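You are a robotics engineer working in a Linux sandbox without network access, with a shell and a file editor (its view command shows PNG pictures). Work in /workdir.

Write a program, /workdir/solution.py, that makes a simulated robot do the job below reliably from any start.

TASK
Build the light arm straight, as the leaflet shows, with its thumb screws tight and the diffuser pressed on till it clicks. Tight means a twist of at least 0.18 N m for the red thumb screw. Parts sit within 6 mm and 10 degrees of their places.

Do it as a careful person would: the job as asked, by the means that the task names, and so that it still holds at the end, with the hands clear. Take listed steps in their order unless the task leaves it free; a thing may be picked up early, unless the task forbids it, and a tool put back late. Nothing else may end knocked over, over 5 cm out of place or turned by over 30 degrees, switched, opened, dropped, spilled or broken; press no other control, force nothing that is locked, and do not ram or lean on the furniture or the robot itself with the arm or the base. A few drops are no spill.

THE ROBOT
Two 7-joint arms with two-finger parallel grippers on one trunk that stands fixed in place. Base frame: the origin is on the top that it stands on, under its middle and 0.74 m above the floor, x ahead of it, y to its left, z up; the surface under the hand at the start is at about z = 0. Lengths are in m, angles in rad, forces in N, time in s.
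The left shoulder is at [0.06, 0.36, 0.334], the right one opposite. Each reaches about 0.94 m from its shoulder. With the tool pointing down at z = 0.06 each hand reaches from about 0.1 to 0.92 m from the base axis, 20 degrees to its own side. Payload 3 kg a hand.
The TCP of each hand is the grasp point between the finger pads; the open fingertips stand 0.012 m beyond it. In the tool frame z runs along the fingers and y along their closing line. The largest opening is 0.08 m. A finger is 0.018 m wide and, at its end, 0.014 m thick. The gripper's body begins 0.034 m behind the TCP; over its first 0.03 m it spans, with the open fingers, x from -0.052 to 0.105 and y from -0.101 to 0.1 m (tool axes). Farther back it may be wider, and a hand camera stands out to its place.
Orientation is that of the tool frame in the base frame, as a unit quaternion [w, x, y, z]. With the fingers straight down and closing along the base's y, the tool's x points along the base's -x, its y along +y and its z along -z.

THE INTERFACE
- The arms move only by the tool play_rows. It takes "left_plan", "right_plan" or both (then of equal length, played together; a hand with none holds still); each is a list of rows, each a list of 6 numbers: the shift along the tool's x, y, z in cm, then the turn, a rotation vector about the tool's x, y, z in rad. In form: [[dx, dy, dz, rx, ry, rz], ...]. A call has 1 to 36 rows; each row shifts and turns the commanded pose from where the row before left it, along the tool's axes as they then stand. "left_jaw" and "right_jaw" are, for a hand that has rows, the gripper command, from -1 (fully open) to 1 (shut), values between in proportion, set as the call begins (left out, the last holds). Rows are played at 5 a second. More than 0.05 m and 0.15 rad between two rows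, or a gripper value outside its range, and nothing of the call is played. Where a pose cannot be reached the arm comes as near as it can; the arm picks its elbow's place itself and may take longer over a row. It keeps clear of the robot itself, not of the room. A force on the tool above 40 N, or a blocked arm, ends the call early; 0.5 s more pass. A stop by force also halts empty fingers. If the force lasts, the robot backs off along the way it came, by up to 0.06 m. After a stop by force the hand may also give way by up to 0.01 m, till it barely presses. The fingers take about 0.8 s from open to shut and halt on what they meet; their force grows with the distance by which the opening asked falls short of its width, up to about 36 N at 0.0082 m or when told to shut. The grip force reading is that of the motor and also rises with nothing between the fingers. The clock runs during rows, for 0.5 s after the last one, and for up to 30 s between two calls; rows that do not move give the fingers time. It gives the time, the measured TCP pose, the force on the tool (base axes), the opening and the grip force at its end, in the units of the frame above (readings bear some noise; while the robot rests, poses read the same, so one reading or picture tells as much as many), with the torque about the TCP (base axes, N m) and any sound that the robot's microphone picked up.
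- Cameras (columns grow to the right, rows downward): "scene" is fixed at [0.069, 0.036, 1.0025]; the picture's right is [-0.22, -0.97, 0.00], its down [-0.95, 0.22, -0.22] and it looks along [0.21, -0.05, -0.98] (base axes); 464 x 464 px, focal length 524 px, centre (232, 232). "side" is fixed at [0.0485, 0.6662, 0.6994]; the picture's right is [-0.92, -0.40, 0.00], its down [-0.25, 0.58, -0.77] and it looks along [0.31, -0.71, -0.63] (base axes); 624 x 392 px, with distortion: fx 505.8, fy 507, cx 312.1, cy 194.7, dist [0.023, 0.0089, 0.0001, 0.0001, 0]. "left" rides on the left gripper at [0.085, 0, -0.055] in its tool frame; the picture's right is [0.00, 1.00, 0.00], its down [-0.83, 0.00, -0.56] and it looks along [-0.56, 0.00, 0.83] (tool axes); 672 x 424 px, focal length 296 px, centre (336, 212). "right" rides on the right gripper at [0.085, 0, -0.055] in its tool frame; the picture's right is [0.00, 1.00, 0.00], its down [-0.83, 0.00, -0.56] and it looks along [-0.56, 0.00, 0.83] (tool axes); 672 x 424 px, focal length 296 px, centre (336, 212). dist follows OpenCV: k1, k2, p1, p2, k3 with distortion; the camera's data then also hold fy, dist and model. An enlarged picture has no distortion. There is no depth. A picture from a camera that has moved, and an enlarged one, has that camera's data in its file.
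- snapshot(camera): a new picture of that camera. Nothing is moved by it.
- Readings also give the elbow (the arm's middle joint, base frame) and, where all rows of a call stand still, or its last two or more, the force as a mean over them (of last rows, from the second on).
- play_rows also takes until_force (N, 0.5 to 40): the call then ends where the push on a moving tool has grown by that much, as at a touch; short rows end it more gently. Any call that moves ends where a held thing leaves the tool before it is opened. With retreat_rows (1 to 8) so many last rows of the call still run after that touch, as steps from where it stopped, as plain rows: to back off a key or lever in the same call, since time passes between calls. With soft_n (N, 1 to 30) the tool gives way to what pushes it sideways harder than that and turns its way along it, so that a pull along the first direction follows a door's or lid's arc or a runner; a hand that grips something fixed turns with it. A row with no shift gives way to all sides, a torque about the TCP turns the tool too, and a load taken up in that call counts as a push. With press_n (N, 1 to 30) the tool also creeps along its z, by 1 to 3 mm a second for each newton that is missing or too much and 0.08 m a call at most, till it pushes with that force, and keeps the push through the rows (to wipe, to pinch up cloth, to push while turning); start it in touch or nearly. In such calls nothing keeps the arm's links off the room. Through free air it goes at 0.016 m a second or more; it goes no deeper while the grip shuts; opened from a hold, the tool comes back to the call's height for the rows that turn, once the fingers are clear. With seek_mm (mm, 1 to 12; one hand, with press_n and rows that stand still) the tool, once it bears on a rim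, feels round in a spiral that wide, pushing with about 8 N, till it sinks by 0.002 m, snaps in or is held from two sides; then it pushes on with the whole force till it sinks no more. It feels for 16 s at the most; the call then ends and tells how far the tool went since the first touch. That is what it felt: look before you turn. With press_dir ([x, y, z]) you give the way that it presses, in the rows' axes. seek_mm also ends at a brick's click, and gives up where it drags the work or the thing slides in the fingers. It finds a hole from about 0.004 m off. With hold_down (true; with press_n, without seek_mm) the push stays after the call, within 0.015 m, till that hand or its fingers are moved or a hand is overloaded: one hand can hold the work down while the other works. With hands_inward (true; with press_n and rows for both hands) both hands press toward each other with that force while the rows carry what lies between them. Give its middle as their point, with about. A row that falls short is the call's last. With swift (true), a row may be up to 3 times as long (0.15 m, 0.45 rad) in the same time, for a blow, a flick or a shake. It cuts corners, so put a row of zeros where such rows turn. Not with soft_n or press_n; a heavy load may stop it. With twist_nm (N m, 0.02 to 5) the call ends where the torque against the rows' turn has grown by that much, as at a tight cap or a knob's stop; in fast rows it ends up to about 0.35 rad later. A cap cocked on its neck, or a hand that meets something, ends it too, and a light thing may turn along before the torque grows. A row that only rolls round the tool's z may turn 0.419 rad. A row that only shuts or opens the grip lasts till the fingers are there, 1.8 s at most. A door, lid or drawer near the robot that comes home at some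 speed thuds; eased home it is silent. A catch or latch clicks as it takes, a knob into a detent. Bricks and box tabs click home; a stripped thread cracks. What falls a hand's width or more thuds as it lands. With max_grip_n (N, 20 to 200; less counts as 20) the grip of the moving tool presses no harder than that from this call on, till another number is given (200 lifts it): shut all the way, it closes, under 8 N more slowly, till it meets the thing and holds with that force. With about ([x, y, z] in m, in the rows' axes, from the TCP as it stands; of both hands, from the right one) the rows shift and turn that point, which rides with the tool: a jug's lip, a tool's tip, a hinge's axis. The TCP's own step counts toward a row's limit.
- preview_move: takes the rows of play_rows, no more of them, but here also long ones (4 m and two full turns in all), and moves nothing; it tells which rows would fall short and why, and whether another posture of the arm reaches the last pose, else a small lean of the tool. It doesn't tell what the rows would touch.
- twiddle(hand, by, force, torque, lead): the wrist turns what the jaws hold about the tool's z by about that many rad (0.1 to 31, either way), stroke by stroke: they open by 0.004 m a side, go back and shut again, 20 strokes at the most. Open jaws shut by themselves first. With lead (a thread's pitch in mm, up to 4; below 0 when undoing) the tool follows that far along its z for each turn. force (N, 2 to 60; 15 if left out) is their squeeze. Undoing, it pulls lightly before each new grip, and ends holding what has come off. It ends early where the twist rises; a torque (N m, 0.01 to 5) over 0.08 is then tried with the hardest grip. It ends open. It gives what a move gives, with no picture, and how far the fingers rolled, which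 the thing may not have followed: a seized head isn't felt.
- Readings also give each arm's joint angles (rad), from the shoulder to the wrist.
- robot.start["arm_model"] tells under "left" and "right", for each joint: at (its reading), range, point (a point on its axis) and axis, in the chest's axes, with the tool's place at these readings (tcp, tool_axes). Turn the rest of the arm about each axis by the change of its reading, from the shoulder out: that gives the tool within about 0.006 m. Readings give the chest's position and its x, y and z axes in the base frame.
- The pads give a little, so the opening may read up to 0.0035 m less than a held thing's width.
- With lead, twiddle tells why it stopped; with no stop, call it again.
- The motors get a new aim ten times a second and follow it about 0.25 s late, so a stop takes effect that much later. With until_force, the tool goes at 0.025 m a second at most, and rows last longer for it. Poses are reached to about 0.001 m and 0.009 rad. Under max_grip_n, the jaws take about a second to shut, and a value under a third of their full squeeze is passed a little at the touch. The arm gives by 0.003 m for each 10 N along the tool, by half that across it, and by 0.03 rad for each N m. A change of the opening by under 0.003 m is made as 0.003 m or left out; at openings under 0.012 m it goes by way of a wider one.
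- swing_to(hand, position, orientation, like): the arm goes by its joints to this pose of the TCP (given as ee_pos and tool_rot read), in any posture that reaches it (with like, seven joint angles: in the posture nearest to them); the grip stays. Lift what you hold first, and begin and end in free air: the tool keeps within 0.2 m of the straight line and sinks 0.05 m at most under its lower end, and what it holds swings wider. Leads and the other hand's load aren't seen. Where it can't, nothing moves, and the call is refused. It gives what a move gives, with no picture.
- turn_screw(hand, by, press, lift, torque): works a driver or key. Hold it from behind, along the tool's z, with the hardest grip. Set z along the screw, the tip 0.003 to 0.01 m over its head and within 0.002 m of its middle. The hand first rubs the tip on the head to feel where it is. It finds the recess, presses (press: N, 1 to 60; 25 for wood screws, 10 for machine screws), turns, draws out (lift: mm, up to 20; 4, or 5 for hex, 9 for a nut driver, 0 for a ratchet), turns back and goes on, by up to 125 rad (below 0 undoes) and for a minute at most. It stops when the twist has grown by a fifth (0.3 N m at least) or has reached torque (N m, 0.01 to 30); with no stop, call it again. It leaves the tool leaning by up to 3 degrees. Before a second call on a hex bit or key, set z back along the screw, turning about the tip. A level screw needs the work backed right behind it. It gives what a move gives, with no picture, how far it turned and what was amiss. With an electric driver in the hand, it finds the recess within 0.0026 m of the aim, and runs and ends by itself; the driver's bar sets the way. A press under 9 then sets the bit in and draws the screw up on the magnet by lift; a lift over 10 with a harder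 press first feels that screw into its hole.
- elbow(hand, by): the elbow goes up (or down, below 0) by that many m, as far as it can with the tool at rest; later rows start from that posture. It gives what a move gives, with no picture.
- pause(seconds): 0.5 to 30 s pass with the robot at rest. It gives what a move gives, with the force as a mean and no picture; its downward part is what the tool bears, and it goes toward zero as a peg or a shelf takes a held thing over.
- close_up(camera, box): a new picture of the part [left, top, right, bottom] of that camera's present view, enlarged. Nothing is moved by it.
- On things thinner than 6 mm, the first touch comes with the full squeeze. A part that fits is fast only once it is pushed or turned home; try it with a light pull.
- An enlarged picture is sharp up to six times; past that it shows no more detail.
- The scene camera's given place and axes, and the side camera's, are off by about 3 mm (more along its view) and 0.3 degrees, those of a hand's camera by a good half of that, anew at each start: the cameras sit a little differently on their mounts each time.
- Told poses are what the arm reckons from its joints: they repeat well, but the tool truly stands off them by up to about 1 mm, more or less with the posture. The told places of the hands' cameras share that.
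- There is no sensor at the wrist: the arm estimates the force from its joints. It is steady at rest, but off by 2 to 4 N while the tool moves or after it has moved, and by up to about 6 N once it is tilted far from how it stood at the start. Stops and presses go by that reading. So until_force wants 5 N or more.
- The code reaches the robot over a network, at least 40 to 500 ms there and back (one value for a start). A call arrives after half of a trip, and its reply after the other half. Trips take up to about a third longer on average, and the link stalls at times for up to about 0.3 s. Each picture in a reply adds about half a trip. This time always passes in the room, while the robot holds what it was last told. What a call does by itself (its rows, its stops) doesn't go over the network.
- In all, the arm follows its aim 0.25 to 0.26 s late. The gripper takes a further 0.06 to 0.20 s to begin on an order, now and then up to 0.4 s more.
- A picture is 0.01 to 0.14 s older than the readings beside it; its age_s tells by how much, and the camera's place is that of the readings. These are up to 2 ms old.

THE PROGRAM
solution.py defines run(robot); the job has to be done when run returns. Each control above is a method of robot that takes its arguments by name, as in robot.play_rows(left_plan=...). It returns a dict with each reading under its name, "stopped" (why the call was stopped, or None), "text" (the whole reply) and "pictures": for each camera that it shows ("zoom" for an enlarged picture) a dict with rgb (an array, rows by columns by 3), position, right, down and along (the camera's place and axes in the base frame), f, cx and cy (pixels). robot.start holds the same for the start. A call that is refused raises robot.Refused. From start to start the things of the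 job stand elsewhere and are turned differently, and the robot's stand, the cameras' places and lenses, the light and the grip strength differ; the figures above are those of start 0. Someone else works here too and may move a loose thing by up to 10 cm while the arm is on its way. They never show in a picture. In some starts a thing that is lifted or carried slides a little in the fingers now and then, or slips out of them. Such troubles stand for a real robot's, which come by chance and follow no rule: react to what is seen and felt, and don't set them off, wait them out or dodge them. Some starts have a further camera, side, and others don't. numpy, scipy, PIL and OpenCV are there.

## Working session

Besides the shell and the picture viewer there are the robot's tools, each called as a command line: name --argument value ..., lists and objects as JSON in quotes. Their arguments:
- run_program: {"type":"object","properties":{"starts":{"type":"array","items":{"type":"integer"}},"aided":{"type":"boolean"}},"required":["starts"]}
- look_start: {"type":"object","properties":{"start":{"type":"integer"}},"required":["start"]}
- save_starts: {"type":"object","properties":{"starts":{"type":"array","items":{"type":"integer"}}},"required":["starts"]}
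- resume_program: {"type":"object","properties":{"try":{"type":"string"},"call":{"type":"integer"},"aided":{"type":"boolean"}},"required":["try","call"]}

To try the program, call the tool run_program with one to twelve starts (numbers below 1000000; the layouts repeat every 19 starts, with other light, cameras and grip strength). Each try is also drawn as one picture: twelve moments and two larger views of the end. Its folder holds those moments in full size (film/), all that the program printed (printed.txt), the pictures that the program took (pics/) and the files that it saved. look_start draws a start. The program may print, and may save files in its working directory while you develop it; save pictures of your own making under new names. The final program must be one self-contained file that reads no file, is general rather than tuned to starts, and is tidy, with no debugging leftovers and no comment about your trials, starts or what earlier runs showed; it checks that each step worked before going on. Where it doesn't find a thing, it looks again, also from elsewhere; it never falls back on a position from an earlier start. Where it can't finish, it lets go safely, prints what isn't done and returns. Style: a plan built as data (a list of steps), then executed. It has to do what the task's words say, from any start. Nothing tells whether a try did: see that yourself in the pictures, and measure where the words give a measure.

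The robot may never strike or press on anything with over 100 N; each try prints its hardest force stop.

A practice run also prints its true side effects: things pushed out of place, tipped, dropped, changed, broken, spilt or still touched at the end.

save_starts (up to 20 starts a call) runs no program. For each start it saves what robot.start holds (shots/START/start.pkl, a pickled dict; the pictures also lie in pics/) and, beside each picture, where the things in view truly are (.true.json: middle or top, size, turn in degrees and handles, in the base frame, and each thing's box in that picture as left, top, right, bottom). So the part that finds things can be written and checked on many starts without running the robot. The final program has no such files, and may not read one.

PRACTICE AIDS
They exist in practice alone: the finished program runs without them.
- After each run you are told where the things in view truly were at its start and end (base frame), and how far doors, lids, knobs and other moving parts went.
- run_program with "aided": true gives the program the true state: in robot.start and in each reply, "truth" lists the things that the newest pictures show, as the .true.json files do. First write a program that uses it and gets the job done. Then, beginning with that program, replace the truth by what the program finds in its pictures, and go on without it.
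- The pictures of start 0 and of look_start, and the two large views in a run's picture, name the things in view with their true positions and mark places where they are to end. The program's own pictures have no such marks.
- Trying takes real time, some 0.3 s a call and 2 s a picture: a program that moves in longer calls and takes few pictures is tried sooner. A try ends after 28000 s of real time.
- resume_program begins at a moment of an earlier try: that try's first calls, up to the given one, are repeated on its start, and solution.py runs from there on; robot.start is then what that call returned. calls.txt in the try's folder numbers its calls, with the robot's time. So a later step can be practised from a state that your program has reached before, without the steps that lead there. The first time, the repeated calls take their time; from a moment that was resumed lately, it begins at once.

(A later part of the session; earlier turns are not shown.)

```bash
cd /workdir; sed -n 101,250p runs/014_start0/log.txt | grep -v "^ *[0-9.]* pause" | cut -c1-230
```

```text
===== Done: slide the long blue arm into the grip
SURVEY
   104.8 swing_to left {} -> [419.7 390.5 329.7] F[0.7, 0.4, -0.1] w 0.0292 gf 0 q[-0.06 -0.58 -0.02  2.64 -0.01  1.09 -0.08] (1.7s)
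  view 18 scene f 852
     identify red thumb screw 0.88 [436.19  71.8   20.9 ] yaw 43.65 up [ 0.991  0.132 -0.012]
     identify red thumb screw 0.93 [502.64 -57.72  12.75] yaw 176.36 up [ 1.    -0.021 -0.004]
     identify short gold arm 0.92 [284.8  -10.66  10.37] yaw 69.03 up [-0.049 -0.203  0.978]
     identify video lamp 0.90 [247.42 131.74   8.19] yaw 36.43 up [0.008 0.01  1.   ]
  view 19 scene f 826
     identify red thumb screw 0.90 [ 271.73 -144.21   20.68] yaw -160.11 up [ 0.87  -0.492  0.022]
     identify white diffuser 0.97 [ 300.35 -197.28   14.1 ] yaw 2.75 up [-0.187  0.19   0.964]
SURVEYED thumb [419.  87.  21.]; thumb [508. -36.  13.]; gold [283. -10.  19.]; lamp [237. 124.  18.]; thumb [ 263. -123.   20.]; diffuser [ 302. -199.   22.] [1.2s cpu]
INSPECT red thumb screw [436.19  71.8   20.9 ] yaw 43.65 up [ 0.991  0.132 -0.012]
   113.6 swing_to right {} -> [459.3  86.6 120.3] F[2.0, -1.3, -0.1] w 0.0304 gf 0 q[ 0.66  0.46  0.18  2.04 -0.14  0.66 -2.21] (3.2s)
  view 20 right f 1208
     identify red thumb screw 0.98 [433.74  73.45  20.17] yaw -133.92 up [ 0.898 -0.439  0.018]
INSPECTED [0.6s cpu]
PICKING red thumb screw goal: right tool [415.3  90.   23.7] z [ 0.14 -0.13 -0.98] y [-0.67 -0.75 -0.  ] lean 11 open 24 cost 0.51 | grasp [  3.5  -1.7 -24.7] z [-0.88  0.43  0.17] w 10.0 [2.4s cpu]
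   120.5 swing_to right {} -> [415.3  90.7 115.4] F[0.1, -2.6, -1.1] w 0.0304 gf 0 q[ 0.76  0.42  0.18  2.1  -0.42  0.68 -1.15] (3.7s)
   122.0 play_rows right {'right_plan': 1, 'right_jaw': 0.4} -> [415.4  90.5 115.2] F[0.0, -2.7, -1.2] w 0.0245 gf 0  (0.8s)
  view 21 right f 1310
REFIT True red thumb screw share 0.96 (1) [434.66  73.78  20.1 ] yaw -135.14 up [ 0.891 -0.454  0.026] moved [ 1.04  0.46 -0.25] 1.1deg [0.1s cpu]
   124.8 play_rows right {'right_plan': 1} -> [416.5  90.2 115.4] F[-0.6, -1.1, 1.6] w 0.0245 gf 0  (0.8s)
   129.3 play_rows right {'right_plan': 4, 'until_force': 10} -> [416.   90.5  23.6] F[0.6, -0.8, 0.9] w 0.0245 gf 0  (3.1s)
   130.7 play_rows right {'right_plan': 1, 'right_jaw': 1.0, 'max_grip_n': 200} -> [415.9  90.7  23.7] F[2.6, -0.7, 0.1] w 0.0083 gf 36  (1.8s)
   133.2 play_rows right {'right_plan': 8} -> [416.1  90.2 115.7] F[0.0, -0.9, 0.7] w 0.0083 gf 36  (3.1s)
  view 22 right f 632
HELD True red thumb screw share 0.95 (1) [434.63  73.4  111.68] yaw -134.29 up [ 0.894 -0.447  0.016] moved [ 0.33 -0.07 -0.31] 0.7deg hold [23.82 -0.12  8.74] axis [0.983 0.002 0.183] [0.1s cpu]
MEETING right 26 spread 101 [-0.71  0.59 -0.38] [0.1s cpu]
   138.3 swing_to right {} -> [368.9  21.6 176.4] F[3.2, 0.0, -1.5] w 0.0083 gf 36 q[0.38 0.33 0.26 2.15 0.74 1.26 0.07] (4.5s)
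   139.9 swing_to right {} -> [352.5  -5.8 140. ] F[2.9, 0.2, -0.9] w 0.0083 gf 36 q[0.31 0.4  0.21 2.27 1.02 1.32 0.49] (2.2s)
  view 23 right f 634
HELD True red thumb screw share 0.97 (1) [338.46   4.72 158.93] yaw 35.06 up [ 0.167 -0.52   0.837] moved [-0.5  -0.48  0.19] 45.4deg hold [24.03 -0.79  8.74] axis [0.983 0.003 0.183] [0.1s cpu]
   142.9 play_rows left {'left_plan': 1, 'left_jaw': 0.015000000000000124} -> [420.1 390.  329.3] F[0.7, 0.5, -0.2] w 0.0392 gf 0  (1.5s)
   144.9 swing_to left {} -> [367.4 104.8 207.8] F[-0.5, 2.2, 0.5] w 0.0392 gf 0 q[ 0.26 -0.35  0.53  2.87  0.45  0.33 -0.14] (2.4s)
   146.6 swing_to left {} -> [313.1  26.3 210. ] F[0.4, 1.8, 0.5] w 0.0392 gf 0 q[ 0.41 -0.24  0.76  2.92  0.7  -0.16 -0.21] (1.8s)
  view 24 left f 1309
OFFERED True red thumb screw share 0.95 (1) [339.92   5.82 160.49] yaw 72.67 up [-0.254 -0.504  0.826] moved [1.73 0.81 1.93] 44.9deg [0.1s cpu]
   151.0 play_rows left {'left_plan': 2, 'until_force': 10} -> [330.7  13.  177.5] F[0.2, 1.6, 1.8] w 0.0392 gf 0  (3.5s)
  view 25 left f 952
OFFERED True red thumb screw share 0.97 (1) [339.73   5.95 160.45] yaw 72.59 up [-0.256 -0.507  0.823] moved [-0.14 -0.04  0.02] 0.3deg [0.1s cpu]
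   154.4 play_rows left {'left_plan': 1, 'until_force': 10} -> [338.8   6.2 160.9] F[0.8, 2.7, 1.5] w 0.0392 gf 0  (2.1s)
   155.8 play_rows left {'left_plan': 1, 'left_jaw': 1.0, 'max_grip_n': 200} -> [338.9   6.3 161.1] F[0.9, 3.0, 1.8] w 0.0239 gf 36  (1.8s)
   157.0 play_rows right {'right_plan': 1, 'right_jaw': 0.4425} -> [352.2  -5.6 140. ] F[3.7, 0.5, 0.0] w 0.0221 gf 0  (1.4s)
   158.8 play_rows right {'right_plan': 5} -> [394.3 -41.7 163. ] F[2.4, -0.3, -0.5] w 0.0221 gf 0  (1.9s)
   161.4 swing_to right {} -> [ 419.7 -379.9  330.2] F[0.5, -1.5, -0.3] w 0.0221 gf 0 q[-0.05 -0.59 -0.    2.64 -0.    1.08 -0.05] (3.0s)
  view 26 left f 731
HELD True red thumb screw share 0.98 (1) [339.7    5.85 160.25] yaw 118.75 up [-0.541 -0.174  0.823] moved [ 0.46 -0.16  0.01] 45.5deg hold [-0.27  0.25  1.09] axis [ 0.002  0.001 -1.   ] [0.1s cpu]
FETCHED left tool [366.   93.   59.9] z [ 0.  0. -1.] y [ 0.98 -0.21  0.  ] lean 0 open 38 cost 0.30 | grasp [0.2 0.3 1.1] z [ 0. -0. -1.] w 24.4 [4.2s cpu]
   164.9 swing_to left {} -> [401.9  -0.9 215. ] F[-0.4, 1.9, 0.2] w 0.0239 gf 36 q[ 0.15 -0.02  0.79  2.71  0.54 -0.17 -0.66] (2.4s)
   REFUSED swing_to {'hand': 'left', 'position': array([0.366, 0.093, 0.115]), 'orientation': [-0.000208192675420692, 0.7775789019236184, 0.6287843833965511, 0.0010986972689267442], 'like': array([ 0.454,  0.045,  0.257,  2.709, -
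   REFUSED swing_to {'hand': 'left', 'position': array([0.366, 0.093, 0.115]), 'orientation': [-0.000208192675420692, 0.7775789019236184, 0.6287843833965511, 0.0010986972689267442], 'like': array([ 0.144,  0.052,  0.558,  2.709, -
   REFUSED swing_to {'hand': 'left', 'position': array([0.366, 0.093, 0.115]), 'orientation': [-0.000208192675420692, 0.7775789019236184, 0.6287843833965511, 0.0010986972689267442], 'like': array([ 0.821,  0.044, -0.101,  2.709,  
===== Trying to stand the first thumb screw in its joint: the left arm finds no way there
SURVEY
   168.6 swing_to left {} -> [420.1 390.7 330.1] F[-0.5, 1.5, 0.6] w 0.0239 gf 36 q[-0.07 -0.58 -0.02  2.64 -0.01  1.09 -0.08] (3.4s)
  view 27 scene f 852
     identify red thumb screw 0.94 [502.6  -57.73  12.83] yaw 172.77 up [ 1.    -0.024 -0.003]
     identify short gold arm 0.92 [284.71 -10.72  10.58] yaw 68.97 up [-0.056 -0.203  0.977]
     identify video lamp 0.90 [247.41 131.76   8.23] yaw 36.43 up [0.01 0.01 1.  ]
  view 28 scene f 826
     identify red thumb screw 0.90 [ 271.74 -144.17   20.65] yaw -160.36 up [ 0.874 -0.486  0.025]
     identify white diffuser 0.97 [ 300.45 -197.23   14.02] yaw 0.20 up [-0.183  0.188  0.965]
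SURVEYED thumb [421. 390. 306.]; thumb [508. -36.  13.]; gold [283. -10.  19.]; lamp [237. 124.  18.]; thumb [ 263. -123.   20.]; diffuser [ 302. -199.   22.] [1.3s cpu]
FETCHED left tool [365.9  92.8  59.9] z [ 0.  0. -1.] y [0.95 0.31 0.  ] lean 0 open 38 cost 0.46 | grasp [0.2 0.3 1.1] z [ 0. -0. -1.] w 24.4 [0.1s cpu]
   175.5 swing_to left {} -> [365.5  92.4 114.5] F[-0.1, 1.3, 0.9] w 0.0239 gf 36 q[ 0.54  0.05  0.18  2.71 -0.02  0.39 -0.53] (3.0s)
  view 29 left f 938
REFIT True long blue arm share 0.59 (1) [366.32  53.23   8.38] yaw -89.85 up [-0.005 -0.     1.   ] moved [0.1  0.48 0.25] 0.1deg [0.1s cpu]
  view 30 left f 373
REFIT True hand grip share 0.97 (1) [366.2   93.11   8.28] yaw -89.85 up [ 0.001 -0.     1.   ] moved [ 0.22  0.66 -0.05] 0.2deg [0.1s cpu]
     misfit 0.03 mm 0.21 deg [0.0s cpu]
  view 31 left f 731
HELD True red thumb screw share 0.97 (1) [366.84  92.77 113.79] yaw 89.83 up [-0.003 -0.     1.   ] moved [ 0.75 -0.03  0.38] 0.2deg hold [-0.44  0.95  0.71] axis [ 0.006  0.001 -1.   ] [0.1s cpu]
   183.1 play_rows left {'left_plan': 2, 'until_force': 10} -> [364.8  93.2  86.4] F[0.5, 0.2, 0.7] w 0.0239 gf 36  (2.5s)
  view 32 left f 731
HELD True red thumb screw share 0.98 (1) [365.51  92.82  85.73] yaw 89.75 up [-0.001  0.001  1.   ] moved [-0.35 -0.21 -0.07] 0.2deg hold [-0.58  0.56  0.77] axis [ 0.003  0.001 -1.   ] [0.1s cpu]
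   186.1 play_rows left {'left_plan': 1, 'until_force': 10} -> [365.   94.3  75.6] F[-0.5, 0.8, 1.3] w 0.0239 gf 36  (1.7s)
   187.3 play_rows left {'left_plan': 2} -> [365.4  94.2  76.1] F[-0.2, 0.8, 1.0] w 0.0239 gf 36  (1.4s)
   188.5 play_rows left {'left_plan': 2} -> [365.1  93.5  75.4] F[-0.4, 1.3, 0.4] w 0.0239 gf 36  (1.5s)
  view 33 left f 911
REFIT False long blue arm share 0.39 (1) [366.32  53.23   8.38] yaw -89.85 up [-0.005 -0.     1.   ] moved [ 0.66  0.09 -0.05] 0.7deg [0.1s cpu]
   191.5 play_rows left {'left_plan': 2} -> [365.5  94.1  75.7] F[0.0, 1.0, 1.0] w 0.0239 gf 36  (1.4s)
   192.7 play_rows left {'left_plan': 2} -> [365.2  92.8  75.9] F[-0.3, 0.9, 1.6] w 0.0239 gf 36  (1.3s)
   193.9 play_rows left {'left_plan': 2} -> [365.7  93.5  75.7] F[-0.1, 1.3, 2.5] w 0.0239 gf 36  (1.2s)
   196.0 play_rows left {'left_plan': 5, 'until_force': 7} -> [365.4  94.   59. ] F[-0.1, 1.9, 3.2] w 0.0239 gf 36  (4.2s)
         >> stopped in row 5 (left hand): the force on the tool changed by as much as was asked; the commanded pose now lies on the row's line, as far along as the tool got
         stopped: stopped in row 5 (left hand): the force on the tool changed by as much as was asked; the commanded pose now lies on the row's line, as far along as the tool got
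   197.2 play_rows left {'left_plan': 1, 'left_jaw': 0.039999999999999925} -> [365.5  93.9  59. ] F[0.7, 0.6, 2.3] w 0.0380 gf 0  (1.9s)
   199.0 play_rows left {'left_plan': 5} -> [365.2  94.1 115.5] F[-0.8, 1.2, 0.0] w 0.0380 gf 0  (1.5s)
===== Done: stand the first thumb screw in its joint
   201.3 swing_to left {} -> [419.9 389.9 330.4] F[0.7, -0.2, 1.4] w 0.0380 gf 0 q[-0.07 -0.58 -0.02  2.64 -0.    1.09 -0.08] (1.6s)
   204.0 swing_to right {} -> [365.8  93.1 114.4] F[1.5, -2.0, 0.6] w 0.0221 gf 0 q[ 0.7   0.36  0.27  2.23 -0.18  0.57  0.05] (1.8s)
   205.4 play_rows right {'right_plan': 1, 'right_jaw': 0.015000000000000124, 'max_grip_n': 200} -> [366.1  92.7 114.6] F[1.4, -0.4, 0.5] w 0.0392 gf 0  (1.3s)
  view 34 right f 635
REFIT False long blue arm share 0.34 (1) [366.32  53.23   8.38] yaw -89.85 up [-0.005 -0.     1.   ] moved [1.23 1.29 0.05] 1.2deg [0.1s cpu]
   208.2 play_rows right {'right_plan': 1} -> [366.1  92.7 114.6] F[1.4, -0.3, 0.5] w 0.0392 gf 0  (0.9s)
===== Trying to tighten the first thumb screw: the long blue arm is not in its place
   209.2 swing_to right {} -> [366.1  92.7 114.6] F[1.4, -0.4, 0.4] w 0.0392 gf 0 q[ 0.7   0.36  0.27  2.23 -0.18  0.57  0.05] (0.9s)
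   210.5 play_rows right {'right_plan': 1, 'right_jaw': 0.015000000000000124, 'max_grip_n': 200} -> [366.1  92.7 114.6] F[1.3, -0.3, 0.4] w 0.0392 gf 0  (0.8s)
  view 35 right f 635
REFIT False long blue arm share 0.36 (1) [366.32  53.23   8.38] yaw -89.85 up [-0.005 -0.     1.   ] moved [1.13 1.19 0.05] 0.9deg [0.1s cpu]
   213.3 play_rows right {'right_plan': 1} -> [366.1  92.7 114.6] F[1.2, -0.5, 0.5] w 0.0392 gf 0  (0.9s)
===== Trying to tighten the first thumb screw: the long blue arm is not in its place
   216.1 swing_to right {} -> [365.7  93.3 114.6] F[0.8, -0.7, -0.7] w 0.0392 gf 0 q[ 1.44  0.39 -0.45  2.23  0.3   0.58  1.29] (2.1s)
   217.3 play_rows right {'right_plan': 1, 'right_jaw': 0.015000000000000124, 'max_grip_n': 200} -> [366.   93.2 114.5] F[1.0, -0.8, -0.5] w 0.0392 gf 0  (0.9s)
  view 36 right f 1277
REFIT True long blue arm share 0.94 (1) [363.89  53.51   8.49] yaw -90.24 up [-0.005 -0.002  1.   ] moved [-2.41  0.28  0.11] 0.4deg [0.1s cpu]
  view 37 right f 1153
REFIT True red thumb screw share 0.96 (1) [364.4   93.16  57.46] yaw 89.48 up [-0.011 -0.008  1.   ] moved [-1.48 -0.65 -0.76] 0.8deg [0.1s cpu]
   224.2 play_rows right {'right_plan': 3, 'until_force': 10} -> [364.5  93.4  58. ] F[1.3, -1.5, 0.6] w 0.0392 gf 0  (2.3s)
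   286.1 twiddle right {'by': 20, 'torque': 0.27, 'lead': 0.8} -> [364.4  93.9  55.7] F[0.7, -1.3, -0.1] w 0.0383 gf 0  (83.7s)
         >> fingers rolled: 16.581
         >> strokes: 6
   347.4 twiddle right {'by': 20, 'torque': 0.27, 'lead': 0.8} -> [365.   93.4  53.3] F[0.3, 0.8, -1.9] w 0.0385 gf 0  (96.3s)
         >> fingers rolled: 15.708
         >> strokes: 6
   391.8 twiddle right {'by': 20, 'torque': 0.27, 'lead': 0.8} -> [364.5  93.8  51.9] F[1.8, 0.2, -1.6] w 0.0383 gf 0  (76.5s)
         >> fingers rolled: 5.445
         >> strokes: 5
         >> stopped: the twist at the wrist rose to the torque asked for
         stopped: the twist at the wrist rose to the torque asked for
   393.8 play_rows right {'right_plan': 6} -> [365.   93.7 115. ] F[1.4, -1.3, -1.5] w 0.0383 gf 0  (2.0s)
  view 38 right f 1074
REFIT True long blue arm share 0.94 (1) [364.42  53.37   7.97] yaw -90.11 up [-0.006 -0.003  1.   ] moved [ 0.54 -0.15 -0.52] 0.1deg [0.1s cpu]
  view 39 right f 1197
REFIT True red thumb screw share 0.96 (1) [364.84  93.23  52.91] yaw 15.57 up [ 0.001 -0.001  1.   ] moved [ 0.76 -0.21 -1.29] 15.6deg [0.1s cpu]
===== Done: tighten the first thumb screw
SURVEY
```

```bash
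cd /workdir; sed -n 1200,1300p runs/014_start0/log.txt | grep -v "^ *[0-9.]* pause" | cut -c1-250;  tail -60 runs/014_start1/log.txt | grep -v "^ *[0-9.]* pause" | cut -c1-250
```

```text
  1529.6 swing_to left {} -> [419.9 390.2 329.7] F[-0.4, 0.7, 1.3] w 0.0391 gf 0 q[-0.06 -0.58 -0.02  2.64 -0.01  1.08 -0.07] (1.9s)
  1531.8 swing_to right {} -> [365.2 -39.  114.8] F[1.2, -1.5, -0.8] w 0.0225 gf 0 q[ 0.62  0.13  0.18  2.59 -0.07  0.43 -0.18] (1.7s)
  1533.3 play_rows right {'right_plan': 1, 'right_jaw': 0.015000000000000124, 'max_grip_n': 200} -> [365.4 -39.5 114.9] F[1.2, -1.6, -0.8] w 0.0394 gf 0  (0.8s)
  view 193 right f 832
REFIT True video lamp share 0.82 (1) [363.58 -78.     8.02] yaw -90.25 up [-0.006  0.002  1.   ] moved [-1.7   1.69 -0.56] 0.4deg [0.1s cpu]
  view 194 right f 1158
REFIT True red thumb screw share 0.94 (1) [363.71 -37.61  57.37] yaw -0.70 up [0.009 0.006 1.   ] moved [-1.28  2.02 -0.48] 1.0deg [0.2s cpu]
  1540.0 play_rows right {'right_plan': 3, 'until_force': 10} -> [364.3 -38.5  57.7] F[1.5, -1.8, -1.3] w 0.0394 gf 0  (2.6s)
  1541.2 play_rows right {'right_plan': 2} -> [364.3 -38.4  58. ] F[1.1, -0.8, -1.5] w 0.0394 gf 0  (0.9s)
  1606.3 twiddle right {'by': 20, 'torque': 0.27, 'lead': 0.8} -> [363.8 -38.1  55.3] F[1.7, -1.8, 0.3] w 0.0385 gf 0  (144.8s)
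         >> fingers rolled: 18.5
         >> strokes: 7
  1668.2 twiddle right {'by': 20, 'torque': 0.27, 'lead': 0.8} -> [364.2 -39.5  53.9] F[0.4, -1.7, -0.8] w 0.0383 gf 0  (153.6s)
         >> fingers rolled: 15.708
         >> strokes: 6
  1711.0 twiddle right {'by': 20, 'torque': 0.27, 'lead': 0.8} -> [363.8 -39.6  53.6] F[0.5, -1.2, -1.3] w 0.0382 gf 0  (105.2s)
         >> fingers rolled: 3.648
         >> strokes: 5
         >> stopped: the twist at the wrist rose to the torque asked for
         stopped: the twist at the wrist rose to the torque asked for
  1713.0 play_rows right {'right_plan': 6} -> [363.9 -40.  114.3] F[1.7, -1.7, -2.2] w 0.0382 gf 0  (1.9s)
  view 195 right f 775
REFIT True video lamp share 0.84 (1) [363.01 -78.22   7.87] yaw -90.95 up [-0.004  0.002  1.   ] moved [-0.42 -0.21 -0.18] 0.7deg [0.1s cpu]
  view 196 right f 1186
REFIT True red thumb screw share 0.95 (1) [363.57 -38.15  52.72] yaw 17.96 up [0.001 0.004 1.   ] moved [-0.16  0.06 -1.05] 18.0deg [0.2s cpu]
===== Done: tighten the third thumb screw
SURVEY
  1718.9 swing_to right {} -> [ 420.2 -380.5  330.7] F[2.0, -2.2, 0.9] w 0.0382 gf 0 q[-0.04 -0.58 -0.02  2.64 -0.01  1.09 -0.05] (2.1s)
  view 197 scene f 852
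  view 198 scene f 826
     identify white diffuser 0.97 [ 300.44 -196.88   14.25] yaw 1.19 up [-0.191  0.195  0.962]
SURVEYED diffuser [ 302. -198.   22.] [0.3s cpu]
INSPECT white diffuser [ 300.44 -196.88   14.25] yaw 1.19 up [-0.191  0.195  0.962]
  1725.5 swing_to left {} -> [ 335.9 -179.1  119.7] F[-0.3, 1.5, 1.8] w 0.0391 gf 0 q[ 0.82  0.49  0.28  2.01 -0.21  0.67 -1.39] (2.0s)
  view 199 left f 1101
     identify white diffuser 0.95 [ 301.61 -200.46    6.71] yaw -3.47 up [0.004 0.002 1.   ]
INSPECTED [0.5s cpu]
PICKING white diffuser goal: left tool [ 301.5 -200.5   22.8] z [ 0.  0. -1.] y [ 0.49 -0.87  0.  ] lean 0 open 62 cost 0.72 | grasp [ 0.   0.  16.1] z [ 0.  0. -1.] w 48.0 [1.9s cpu]
  1730.5 swing_to left {} -> [ 301.5 -199.9  114.8] F[0.4, 1.4, 0.7] w 0.0391 gf 0 q[ 0.94  0.5   0.23  1.99 -0.19  0.66 -1.34] (2.4s)
  1732.2 play_rows left {'left_plan': 1, 'left_jaw': -0.55} -> [ 301.7 -200.4  115.1] F[0.3, 1.6, 0.4] w 0.0619 gf 0  (1.1s)
  view 200 left f 1257
REFIT True white diffuser share 0.98 (1) [ 301.71 -200.41    6.94] yaw -3.44 up [0.013 0.006 1.   ] moved [0.03 0.03 0.22] 0.6deg [0.1s cpu]
  1734.9 play_rows left {'left_plan': 1} -> [ 301.3 -200.7  114.9] F[0.2, 2.0, 0.7] w 0.0619 gf 0  (1.0s)
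  1739.4 play_rows left {'left_plan': 4, 'until_force': 10} -> [ 301.  -200.2   22.9] F[-1.4, 1.5, 0.2] w 0.0619 gf 0  (3.5s)
  1741.2 play_rows left {'left_plan': 1, 'left_jaw': 1.0, 'max_grip_n': 20} -> [ 301.8 -200.3   23. ] F[-2.0, 1.7, -0.1] w 0.0463 gf 18  (2.0s)
  1743.6 play_rows left {'left_plan': 8} -> [ 301.6 -200.1  114.8] F[-0.8, 1.7, -0.4] w 0.0463 gf 17  (3.6s)
  view 201 left f 709
HELD True white diffuser share 0.80 (1) [ 302.32 -201.83  100.78] yaw -3.60 up [-0.015 -0.011  1.   ] moved [ 0.61 -1.59  2.07] 1.9deg hold [-0.48  1.67 14.03] axis [ 0.034  0.003 -0.999] [0.0s cpu]
FETCHED left tool [361.4 -77.5  35.9] z [ 0.02  0.03 -1.  ] y [ 0.88 -0.47  0.  ] lean 2 open 61 cost 0.39 | grasp [-0.9  1.4 14. ] z [ 0.03  0.02 -1.  ] w 46.8 [2.7s cpu]
  1747.8 swing_to left {} -> [361.7 -77.5 115. ] F[-0.3, 0.9, 0.1] w 0.0463 gf 18 q[ 0.76  0.32  0.21  2.28 -0.19  0.57 -0.96] (4.1s)
  view 202 left f 945
REFIT True video lamp share 0.85 (1) [365.04 -80.65   8.36] yaw -91.21 up [-0.005  0.003  1.   ] moved [ 2.07 -2.44  0.5 ] 0.3deg [0.1s cpu]
  view 203 left f 689
HELD True white diffuser share 0.78 (1) [362.79 -78.56 100.95] yaw 28.61 up [0.    0.002 1.   ] moved [-0.42 -0.28 -0.02] 0.3deg hold [-0.94  1.42 14.03] axis [ 0.036  0.005 -0.999] [0.1s cpu]
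  1756.0 play_rows left {'left_plan': 3, 'until_force': 10} -> [364.4 -79.1  46.4] F[-0.4, 1.7, 0.7] w 0.0463 gf 17  (6.6s)
  1757.7 play_rows left {'left_plan': 4, 'until_force': 8} -> [364.2 -79.7  38.4] F[-0.1, 1.3, 1.9] w 0.0463 gf 18  (5.0s)
         >> stopped in row 4 (left hand): the force on the tool changed by as much as was asked; the commanded pose now lies on the row's line, as far along as the tool got
         stopped: stopped in row 4 (left hand): the force on the tool changed by as much as was asked; the commanded pose now lies on the row's line, as far along as the tool got
  1759.1 play_rows left {'left_plan': 1, 'left_jaw': -0.52} -> [364.2 -79.7  38.4] F[0.0, 1.0, 0.9] w 0.0614 gf 0  (3.9s)
  1761.3 play_rows left {'left_plan': 7} -> [363.8 -79.4 114.7] F[-0.8, 1.5, 0.6] w 0.0614 gf 0  (2.0s)
===== Done: set the diffuser on the lamp
  1764.0 swing_to left {} -> [419.7 390.4 330.4] F[-0.3, 0.4, -0.5] w 0.0614 gf 0 q[-0.06 -0.58 -0.02  2.64 -0.01  1.09 -0.08] (2.4s)
  1766.2 swing_to right {} -> [364.7 -80.6 115.1] F[0.1, -1.6, -0.5] w 0.0382 gf 0 q[ 0.39  0.06  0.34  2.69 -0.06  0.39 -0.25] (1.7s)
  1767.9 play_rows right {'right_plan': 1, 'right_jaw': 1.0} -> [365.  -80.8 115.3] F[0.0, -1.7, -0.6] w 0.0000 gf 27  (0.9s)
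  view 204 right f 1164
REFIT True white diffuser share 0.99 (1) [364.15 -78.    22.13] yaw 28.01 up [-0.005 -0.004  1.   ] moved [-1.13  2.83 -2.22] 0.8deg [0.1s cpu]
  1772.7 play_rows right {'right_plan': 3, 'until_force': 10} -> [365.2 -81.1  60. ] F[1.4, -3.0, -1.6] w 0.0000 gf 27  (2.7s)
  1774.8 play_rows right {'right_plan': 7, 'until_force': 32} -> [365.6 -80.5  50.5] F[0.0, -0.4, -0.8] w 0.0000 gf 27  (6.0s)
         >> heard: snap
         >> stopped in row 7 (right hand): the force on the tool changed by as much as was asked; the commanded pose now lies on the row's line, as far along as the tool got
         stopped: stopped in row 7 (right hand): the force on the tool changed by as much as was asked; the commanded pose now lies on the row's line, as far along as the tool got
  1776.8 play_rows right {'right_plan': 6} -> [364.8 -81.1 113.7] F[0.7, -1.2, -1.9] w 0.0000 gf 27  (3.8s)
  view 205 right f 1186
REFIT True white diffuser share 0.99 (1) [364.05 -77.9   20.73] yaw 27.96 up [-0.005 -0.005  1.   ] moved [-0.1  0.1 -1.4] 0.0deg [0.1s cpu]
===== Done: press the diffuser on till it clicks
  1780.6 swing_to right {} -> [ 420.  -380.   329.8] F[0.3, -0.2, -0.8] w 0.0000 gf 27 q[-0.03 -0.59 -0.02  2.64 -0.01  1.08 -0.05] (1.8s)
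SURVEYED diffuser [252.  -1.  16.] [0.3s cpu]
INSPECT white diffuser [252.23  -0.65   7.99] yaw 0.08 up [0. 0. 1.]
  1415.0 swing_to right {} -> [292.2  -0.7 119.9] F[-0.3, -1.1, -0.9] w 0.0386 gf 0 q[ 0.7   0.08  0.29  2.64 -0.06  0.43 -2.1 ] (3.3s)
  view 132 right f 1132
     identify white diffuser 0.70 [251.5   -0.32   9.94] yaw 2.18 up [0.171 0.004 0.985]
INSPECTED [0.5s cpu]
PICKING white diffuser goal: right tool [250.6  -0.4  23.7] z [-0. -0. -1.] y [-0.06  1.    0.  ] lean 0 open 62 cost 0.45 | grasp [ 1.4  0.  13.7] z [-0.17 -0.   -0.98] w 48.0 [0.2s cpu]
  1422.6 swing_to right {} -> [250.5  -0.1 115.4] F[-0.3, -0.3, 0.8] w 0.0386 gf 0 q[ 0.88  0.04  0.2   2.7  -0.03  0.39  1.04] (4.3s)
  1424.5 play_rows right {'right_plan': 1, 'right_jaw': -0.55} -> [250.6  -0.1 115.3] F[-0.3, -0.3, 0.8] w 0.0626 gf 0  (1.2s)
  view 133 right f 1197
REFIT True white diffuser share 0.98 (1) [253.12   0.45   7.13] yaw -0.37 up [-0.008 -0.     1.   ] moved [ 3.05  0.86 -2.7 ] 10.6deg [0.1s cpu]
  1427.6 play_rows right {'right_plan': 1} -> [250.6  -0.1 115.3] F[-0.2, -0.5, 1.0] w 0.0626 gf 0  (1.0s)
PICKING white diffuser goal: left tool [253.3   0.5  23.2] z [-0.01 -0.   -1.  ] y [ 0.51 -0.86 -0.  ] lean 0 open 62 cost 0.77 | grasp [ 0.   0.  16.1] z [ 0.  0. -1.] w 48.0 [1.8s cpu]
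  1431.9 swing_to right {} -> [ 419.9 -380.   330.6] F[-1.3, 0.9, -0.5] w 0.0626 gf 0 q[-0.04 -0.58 -0.02  2.64 -0.01  1.09 -0.04] (2.7s)
  1435.6 swing_to left {} -> [254.2  -0.  115.6] F[-1.2, -0.8, 0.1] w 0.0392 gf 0 q[ 0.69  0.05  0.37  2.7  -0.03  0.4  -1.51] (3.0s)
  1437.4 play_rows left {'left_plan': 1, 'left_jaw': -0.55} -> [254.1  -0.  115.5] F[-1.2, -0.9, 0.2] w 0.0622 gf 0  (1.1s)
  view 134 left f 1269
REFIT True white diffuser share 0.95 (1) [254.35  -0.49   7.18] yaw -0.33 up [0.012 0.007 1.   ] moved [ 1.07 -1.    0.05] 1.2deg [0.1s cpu]
  1440.4 play_rows left {'left_plan': 1} -> [254.   -0.  115.6] F[-1.0, -1.1, -0.5] w 0.0622 gf 0  (0.9s)
  1445.0 play_rows left {'left_plan': 4, 'until_force': 10} -> [254.3  -0.1  23.5] F[-0.6, -1.9, 0.2] w 0.0622 gf 0  (3.6s)
  1446.7 play_rows left {'left_plan': 1, 'left_jaw': 1.0, 'max_grip_n': 20} -> [254.2   0.   23.6] F[-0.6, -1.9, 0.6] w 0.0466 gf 17  (1.8s)
  1449.2 play_rows left {'left_plan': 8} -> [254.3   0.3 115.4] F[-1.4, -1.7, 0.6] w 0.0466 gf 17  (3.5s)
  view 135 left f 718
HELD True white diffuser share 0.82 (1) [254.71  -1.13 100.35] yaw -0.59 up [-0.018 -0.014  1.   ] moved [ 0.35 -1.28  1.15] 2.1deg hold [-0.62  1.3  14.94] axis [ 0.037 -0.003 -0.999] [0.1s cpu]
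FETCHED left tool [361.  -77.4  37.3] z [-0.    0.04 -1.  ] y [ 1.    0.01 -0.  ] lean 2 open 61 cost 0.36 | grasp [-0.6  1.1 15. ] z [ 0.03  0.02 -1.  ] w 47.1 [2.9s cpu]
  1453.9 swing_to left {} -> [361.3 -77.6 115.3] F[-1.3, -1.1, 0.2] w 0.0466 gf 18 q[ 0.72  0.33  0.24  2.27 -0.17  0.59 -0.46] (4.3s)
  view 136 left f 891
REFIT True video lamp share 0.87 (1) [364.83 -77.56   8.68] yaw -90.07 up [-0.004 -0.     1.   ] moved [ 2.48 -0.16  0.31] 0.4deg [0.1s cpu]
  view 137 left f 702
HELD True white diffuser share 0.80 (1) [362.6  -77.94 100.91] yaw 59.26 up [ 0.003 -0.001  1.   ] moved [-0.18 -0.49  0.66] 0.3deg hold [-1.07  1.13 14.26] axis [ 0.035 -0.005 -0.999] [0.1s cpu]
  1461.8 play_rows left {'left_plan': 3, 'until_force': 10} -> [363.8 -77.1  47. ] F[-2.5, -1.2, 0.2] w 0.0466 gf 18  (5.6s)
  1463.7 play_rows left {'left_plan': 4, 'until_force': 8} -> [364.  -77.7  39. ] F[-1.5, -1.4, 2.0] w 0.0466 gf 18  (5.3s)
         >> stopped in row 4 (left hand): the force on the tool changed by as much as was asked; the commanded pose now lies on the row's line, as far along as the tool got
         stopped: stopped in row 4 (left hand): the force on the tool changed by as much as was asked; the commanded pose now lies on the row's line, as far along as the tool got
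  1465.0 play_rows left {'left_plan': 1, 'left_jaw': -0.5275000000000001} -> [364.2 -76.5  39.2] F[-1.3, -2.2, 0.9] w 0.0616 gf 0  (3.7s)
  1467.3 play_rows left {'left_plan': 7} -> [363.9 -76.8 115. ] F[-0.7, -1.6, 0.7] w 0.0616 gf 0  (2.1s)
===== Done: set the diffuser on the lamp
  1469.8 swing_to left {} -> [420.  390.7 329.6] F[-1.3, -1.9, -0.4] w 0.0616 gf 0 q[-0.07 -0.58 -0.02  2.64 -0.01  1.09 -0.08] (2.0s)
  1471.9 swing_to right {} -> [364.9 -77.3 114.6] F[0.4, -1.2, -0.7] w 0.0626 gf 0 q[ 0.51  0.07  0.23  2.68 -0.04  0.4  -0.27] (1.7s)
  1473.9 play_rows right {'right_plan': 1, 'right_jaw': 1.0} -> [365.1 -77.6 114.8] F[0.4, -1.3, -1.1] w 0.0000 gf 22  (1.4s)
  view 138 right f 1151
REFIT True white diffuser share 0.98 (1) [362.89 -76.83  22.41] yaw 59.62 up [-0.01  0.    1.  ] moved [-2.16  1.5  -2.3 ] 0.8deg [0.1s cpu]
  1478.8 play_rows right {'right_plan': 3, 'until_force': 10} -> [364.6 -77.8  60.3] F[0.6, -1.1, 0.3] w 0.0000 gf 22  (2.8s)
  1481.2 play_rows right {'right_plan': 7, 'until_force': 32} -> [365.1 -77.3  50.5] F[-0.4, -2.2, 4.6] w 0.0000 gf 21  (5.8s)
         >> heard: snap
         >> stopped in row 7 (right hand): the force on the tool changed by as much as was asked; the commanded pose now lies on the row's line, as far along as the tool got
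         stopped: stopped in row 7 (right hand): the force on the tool changed by as much as was asked; the commanded pose now lies on the row's line, as far along as the tool got
  1483.3 play_rows right {'right_plan': 6} -> [364.2 -78.  114.3] F[0.3, -0.4, -0.3] w 0.0000 gf 22  (4.4s)
  view 139 right f 1164
REFIT True white diffuser share 0.99 (1) [362.73 -76.81  21.  ] yaw 59.70 up [-0.01  0.    1.  ] moved [-0.16  0.02 -1.41] 0.1deg [0.1s cpu]
===== Done: press the diffuser on till it clicks
  1488.0 swing_to right {} -> [ 420.1 -380.2  330.4] F[-0.8, 0.0, -0.9] w 0.0000 gf 21 q[-0.03 -0.58 -0.02  2.64 -0.01  1.09 -0.04] (2.6s)
```

```bash
cd /workdir; cat sv.py; C=3 S=0.75 python3 sv.py 014_start0 29 33 34 36 38 39
```

```text
import sys; exec(open('/workdir/dev.py').read())
run=sys.argv[1]; ims=[]
for n in map(int,sys.argv[2:]):
    r=Rec(run,n); fp=f'/workdir/runs/{run}/f{n:03d}.pkl'
    if os.path.exists(fp):
        f=pickle.load(open(fp,'rb')); K=KINDS[f['kind']]
        own=min([t for t in r.world.things() if t.kind is K],key=lambda t:gap(t.T,f['T'])[0],default=None)
        ims.append(show(r.view,[(K,f['T'])],r.world.solids([own])+r.arms.solids(r.name),text='%d %s %.2f'%(n,r.name,f['share'])))
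    else: ims.append(show(r.view,[],text='%d %s'%(n,r.name)))
tile(ims,int(os.environ.get('C',2)),'sv',float(os.environ.get('S',1)))
```

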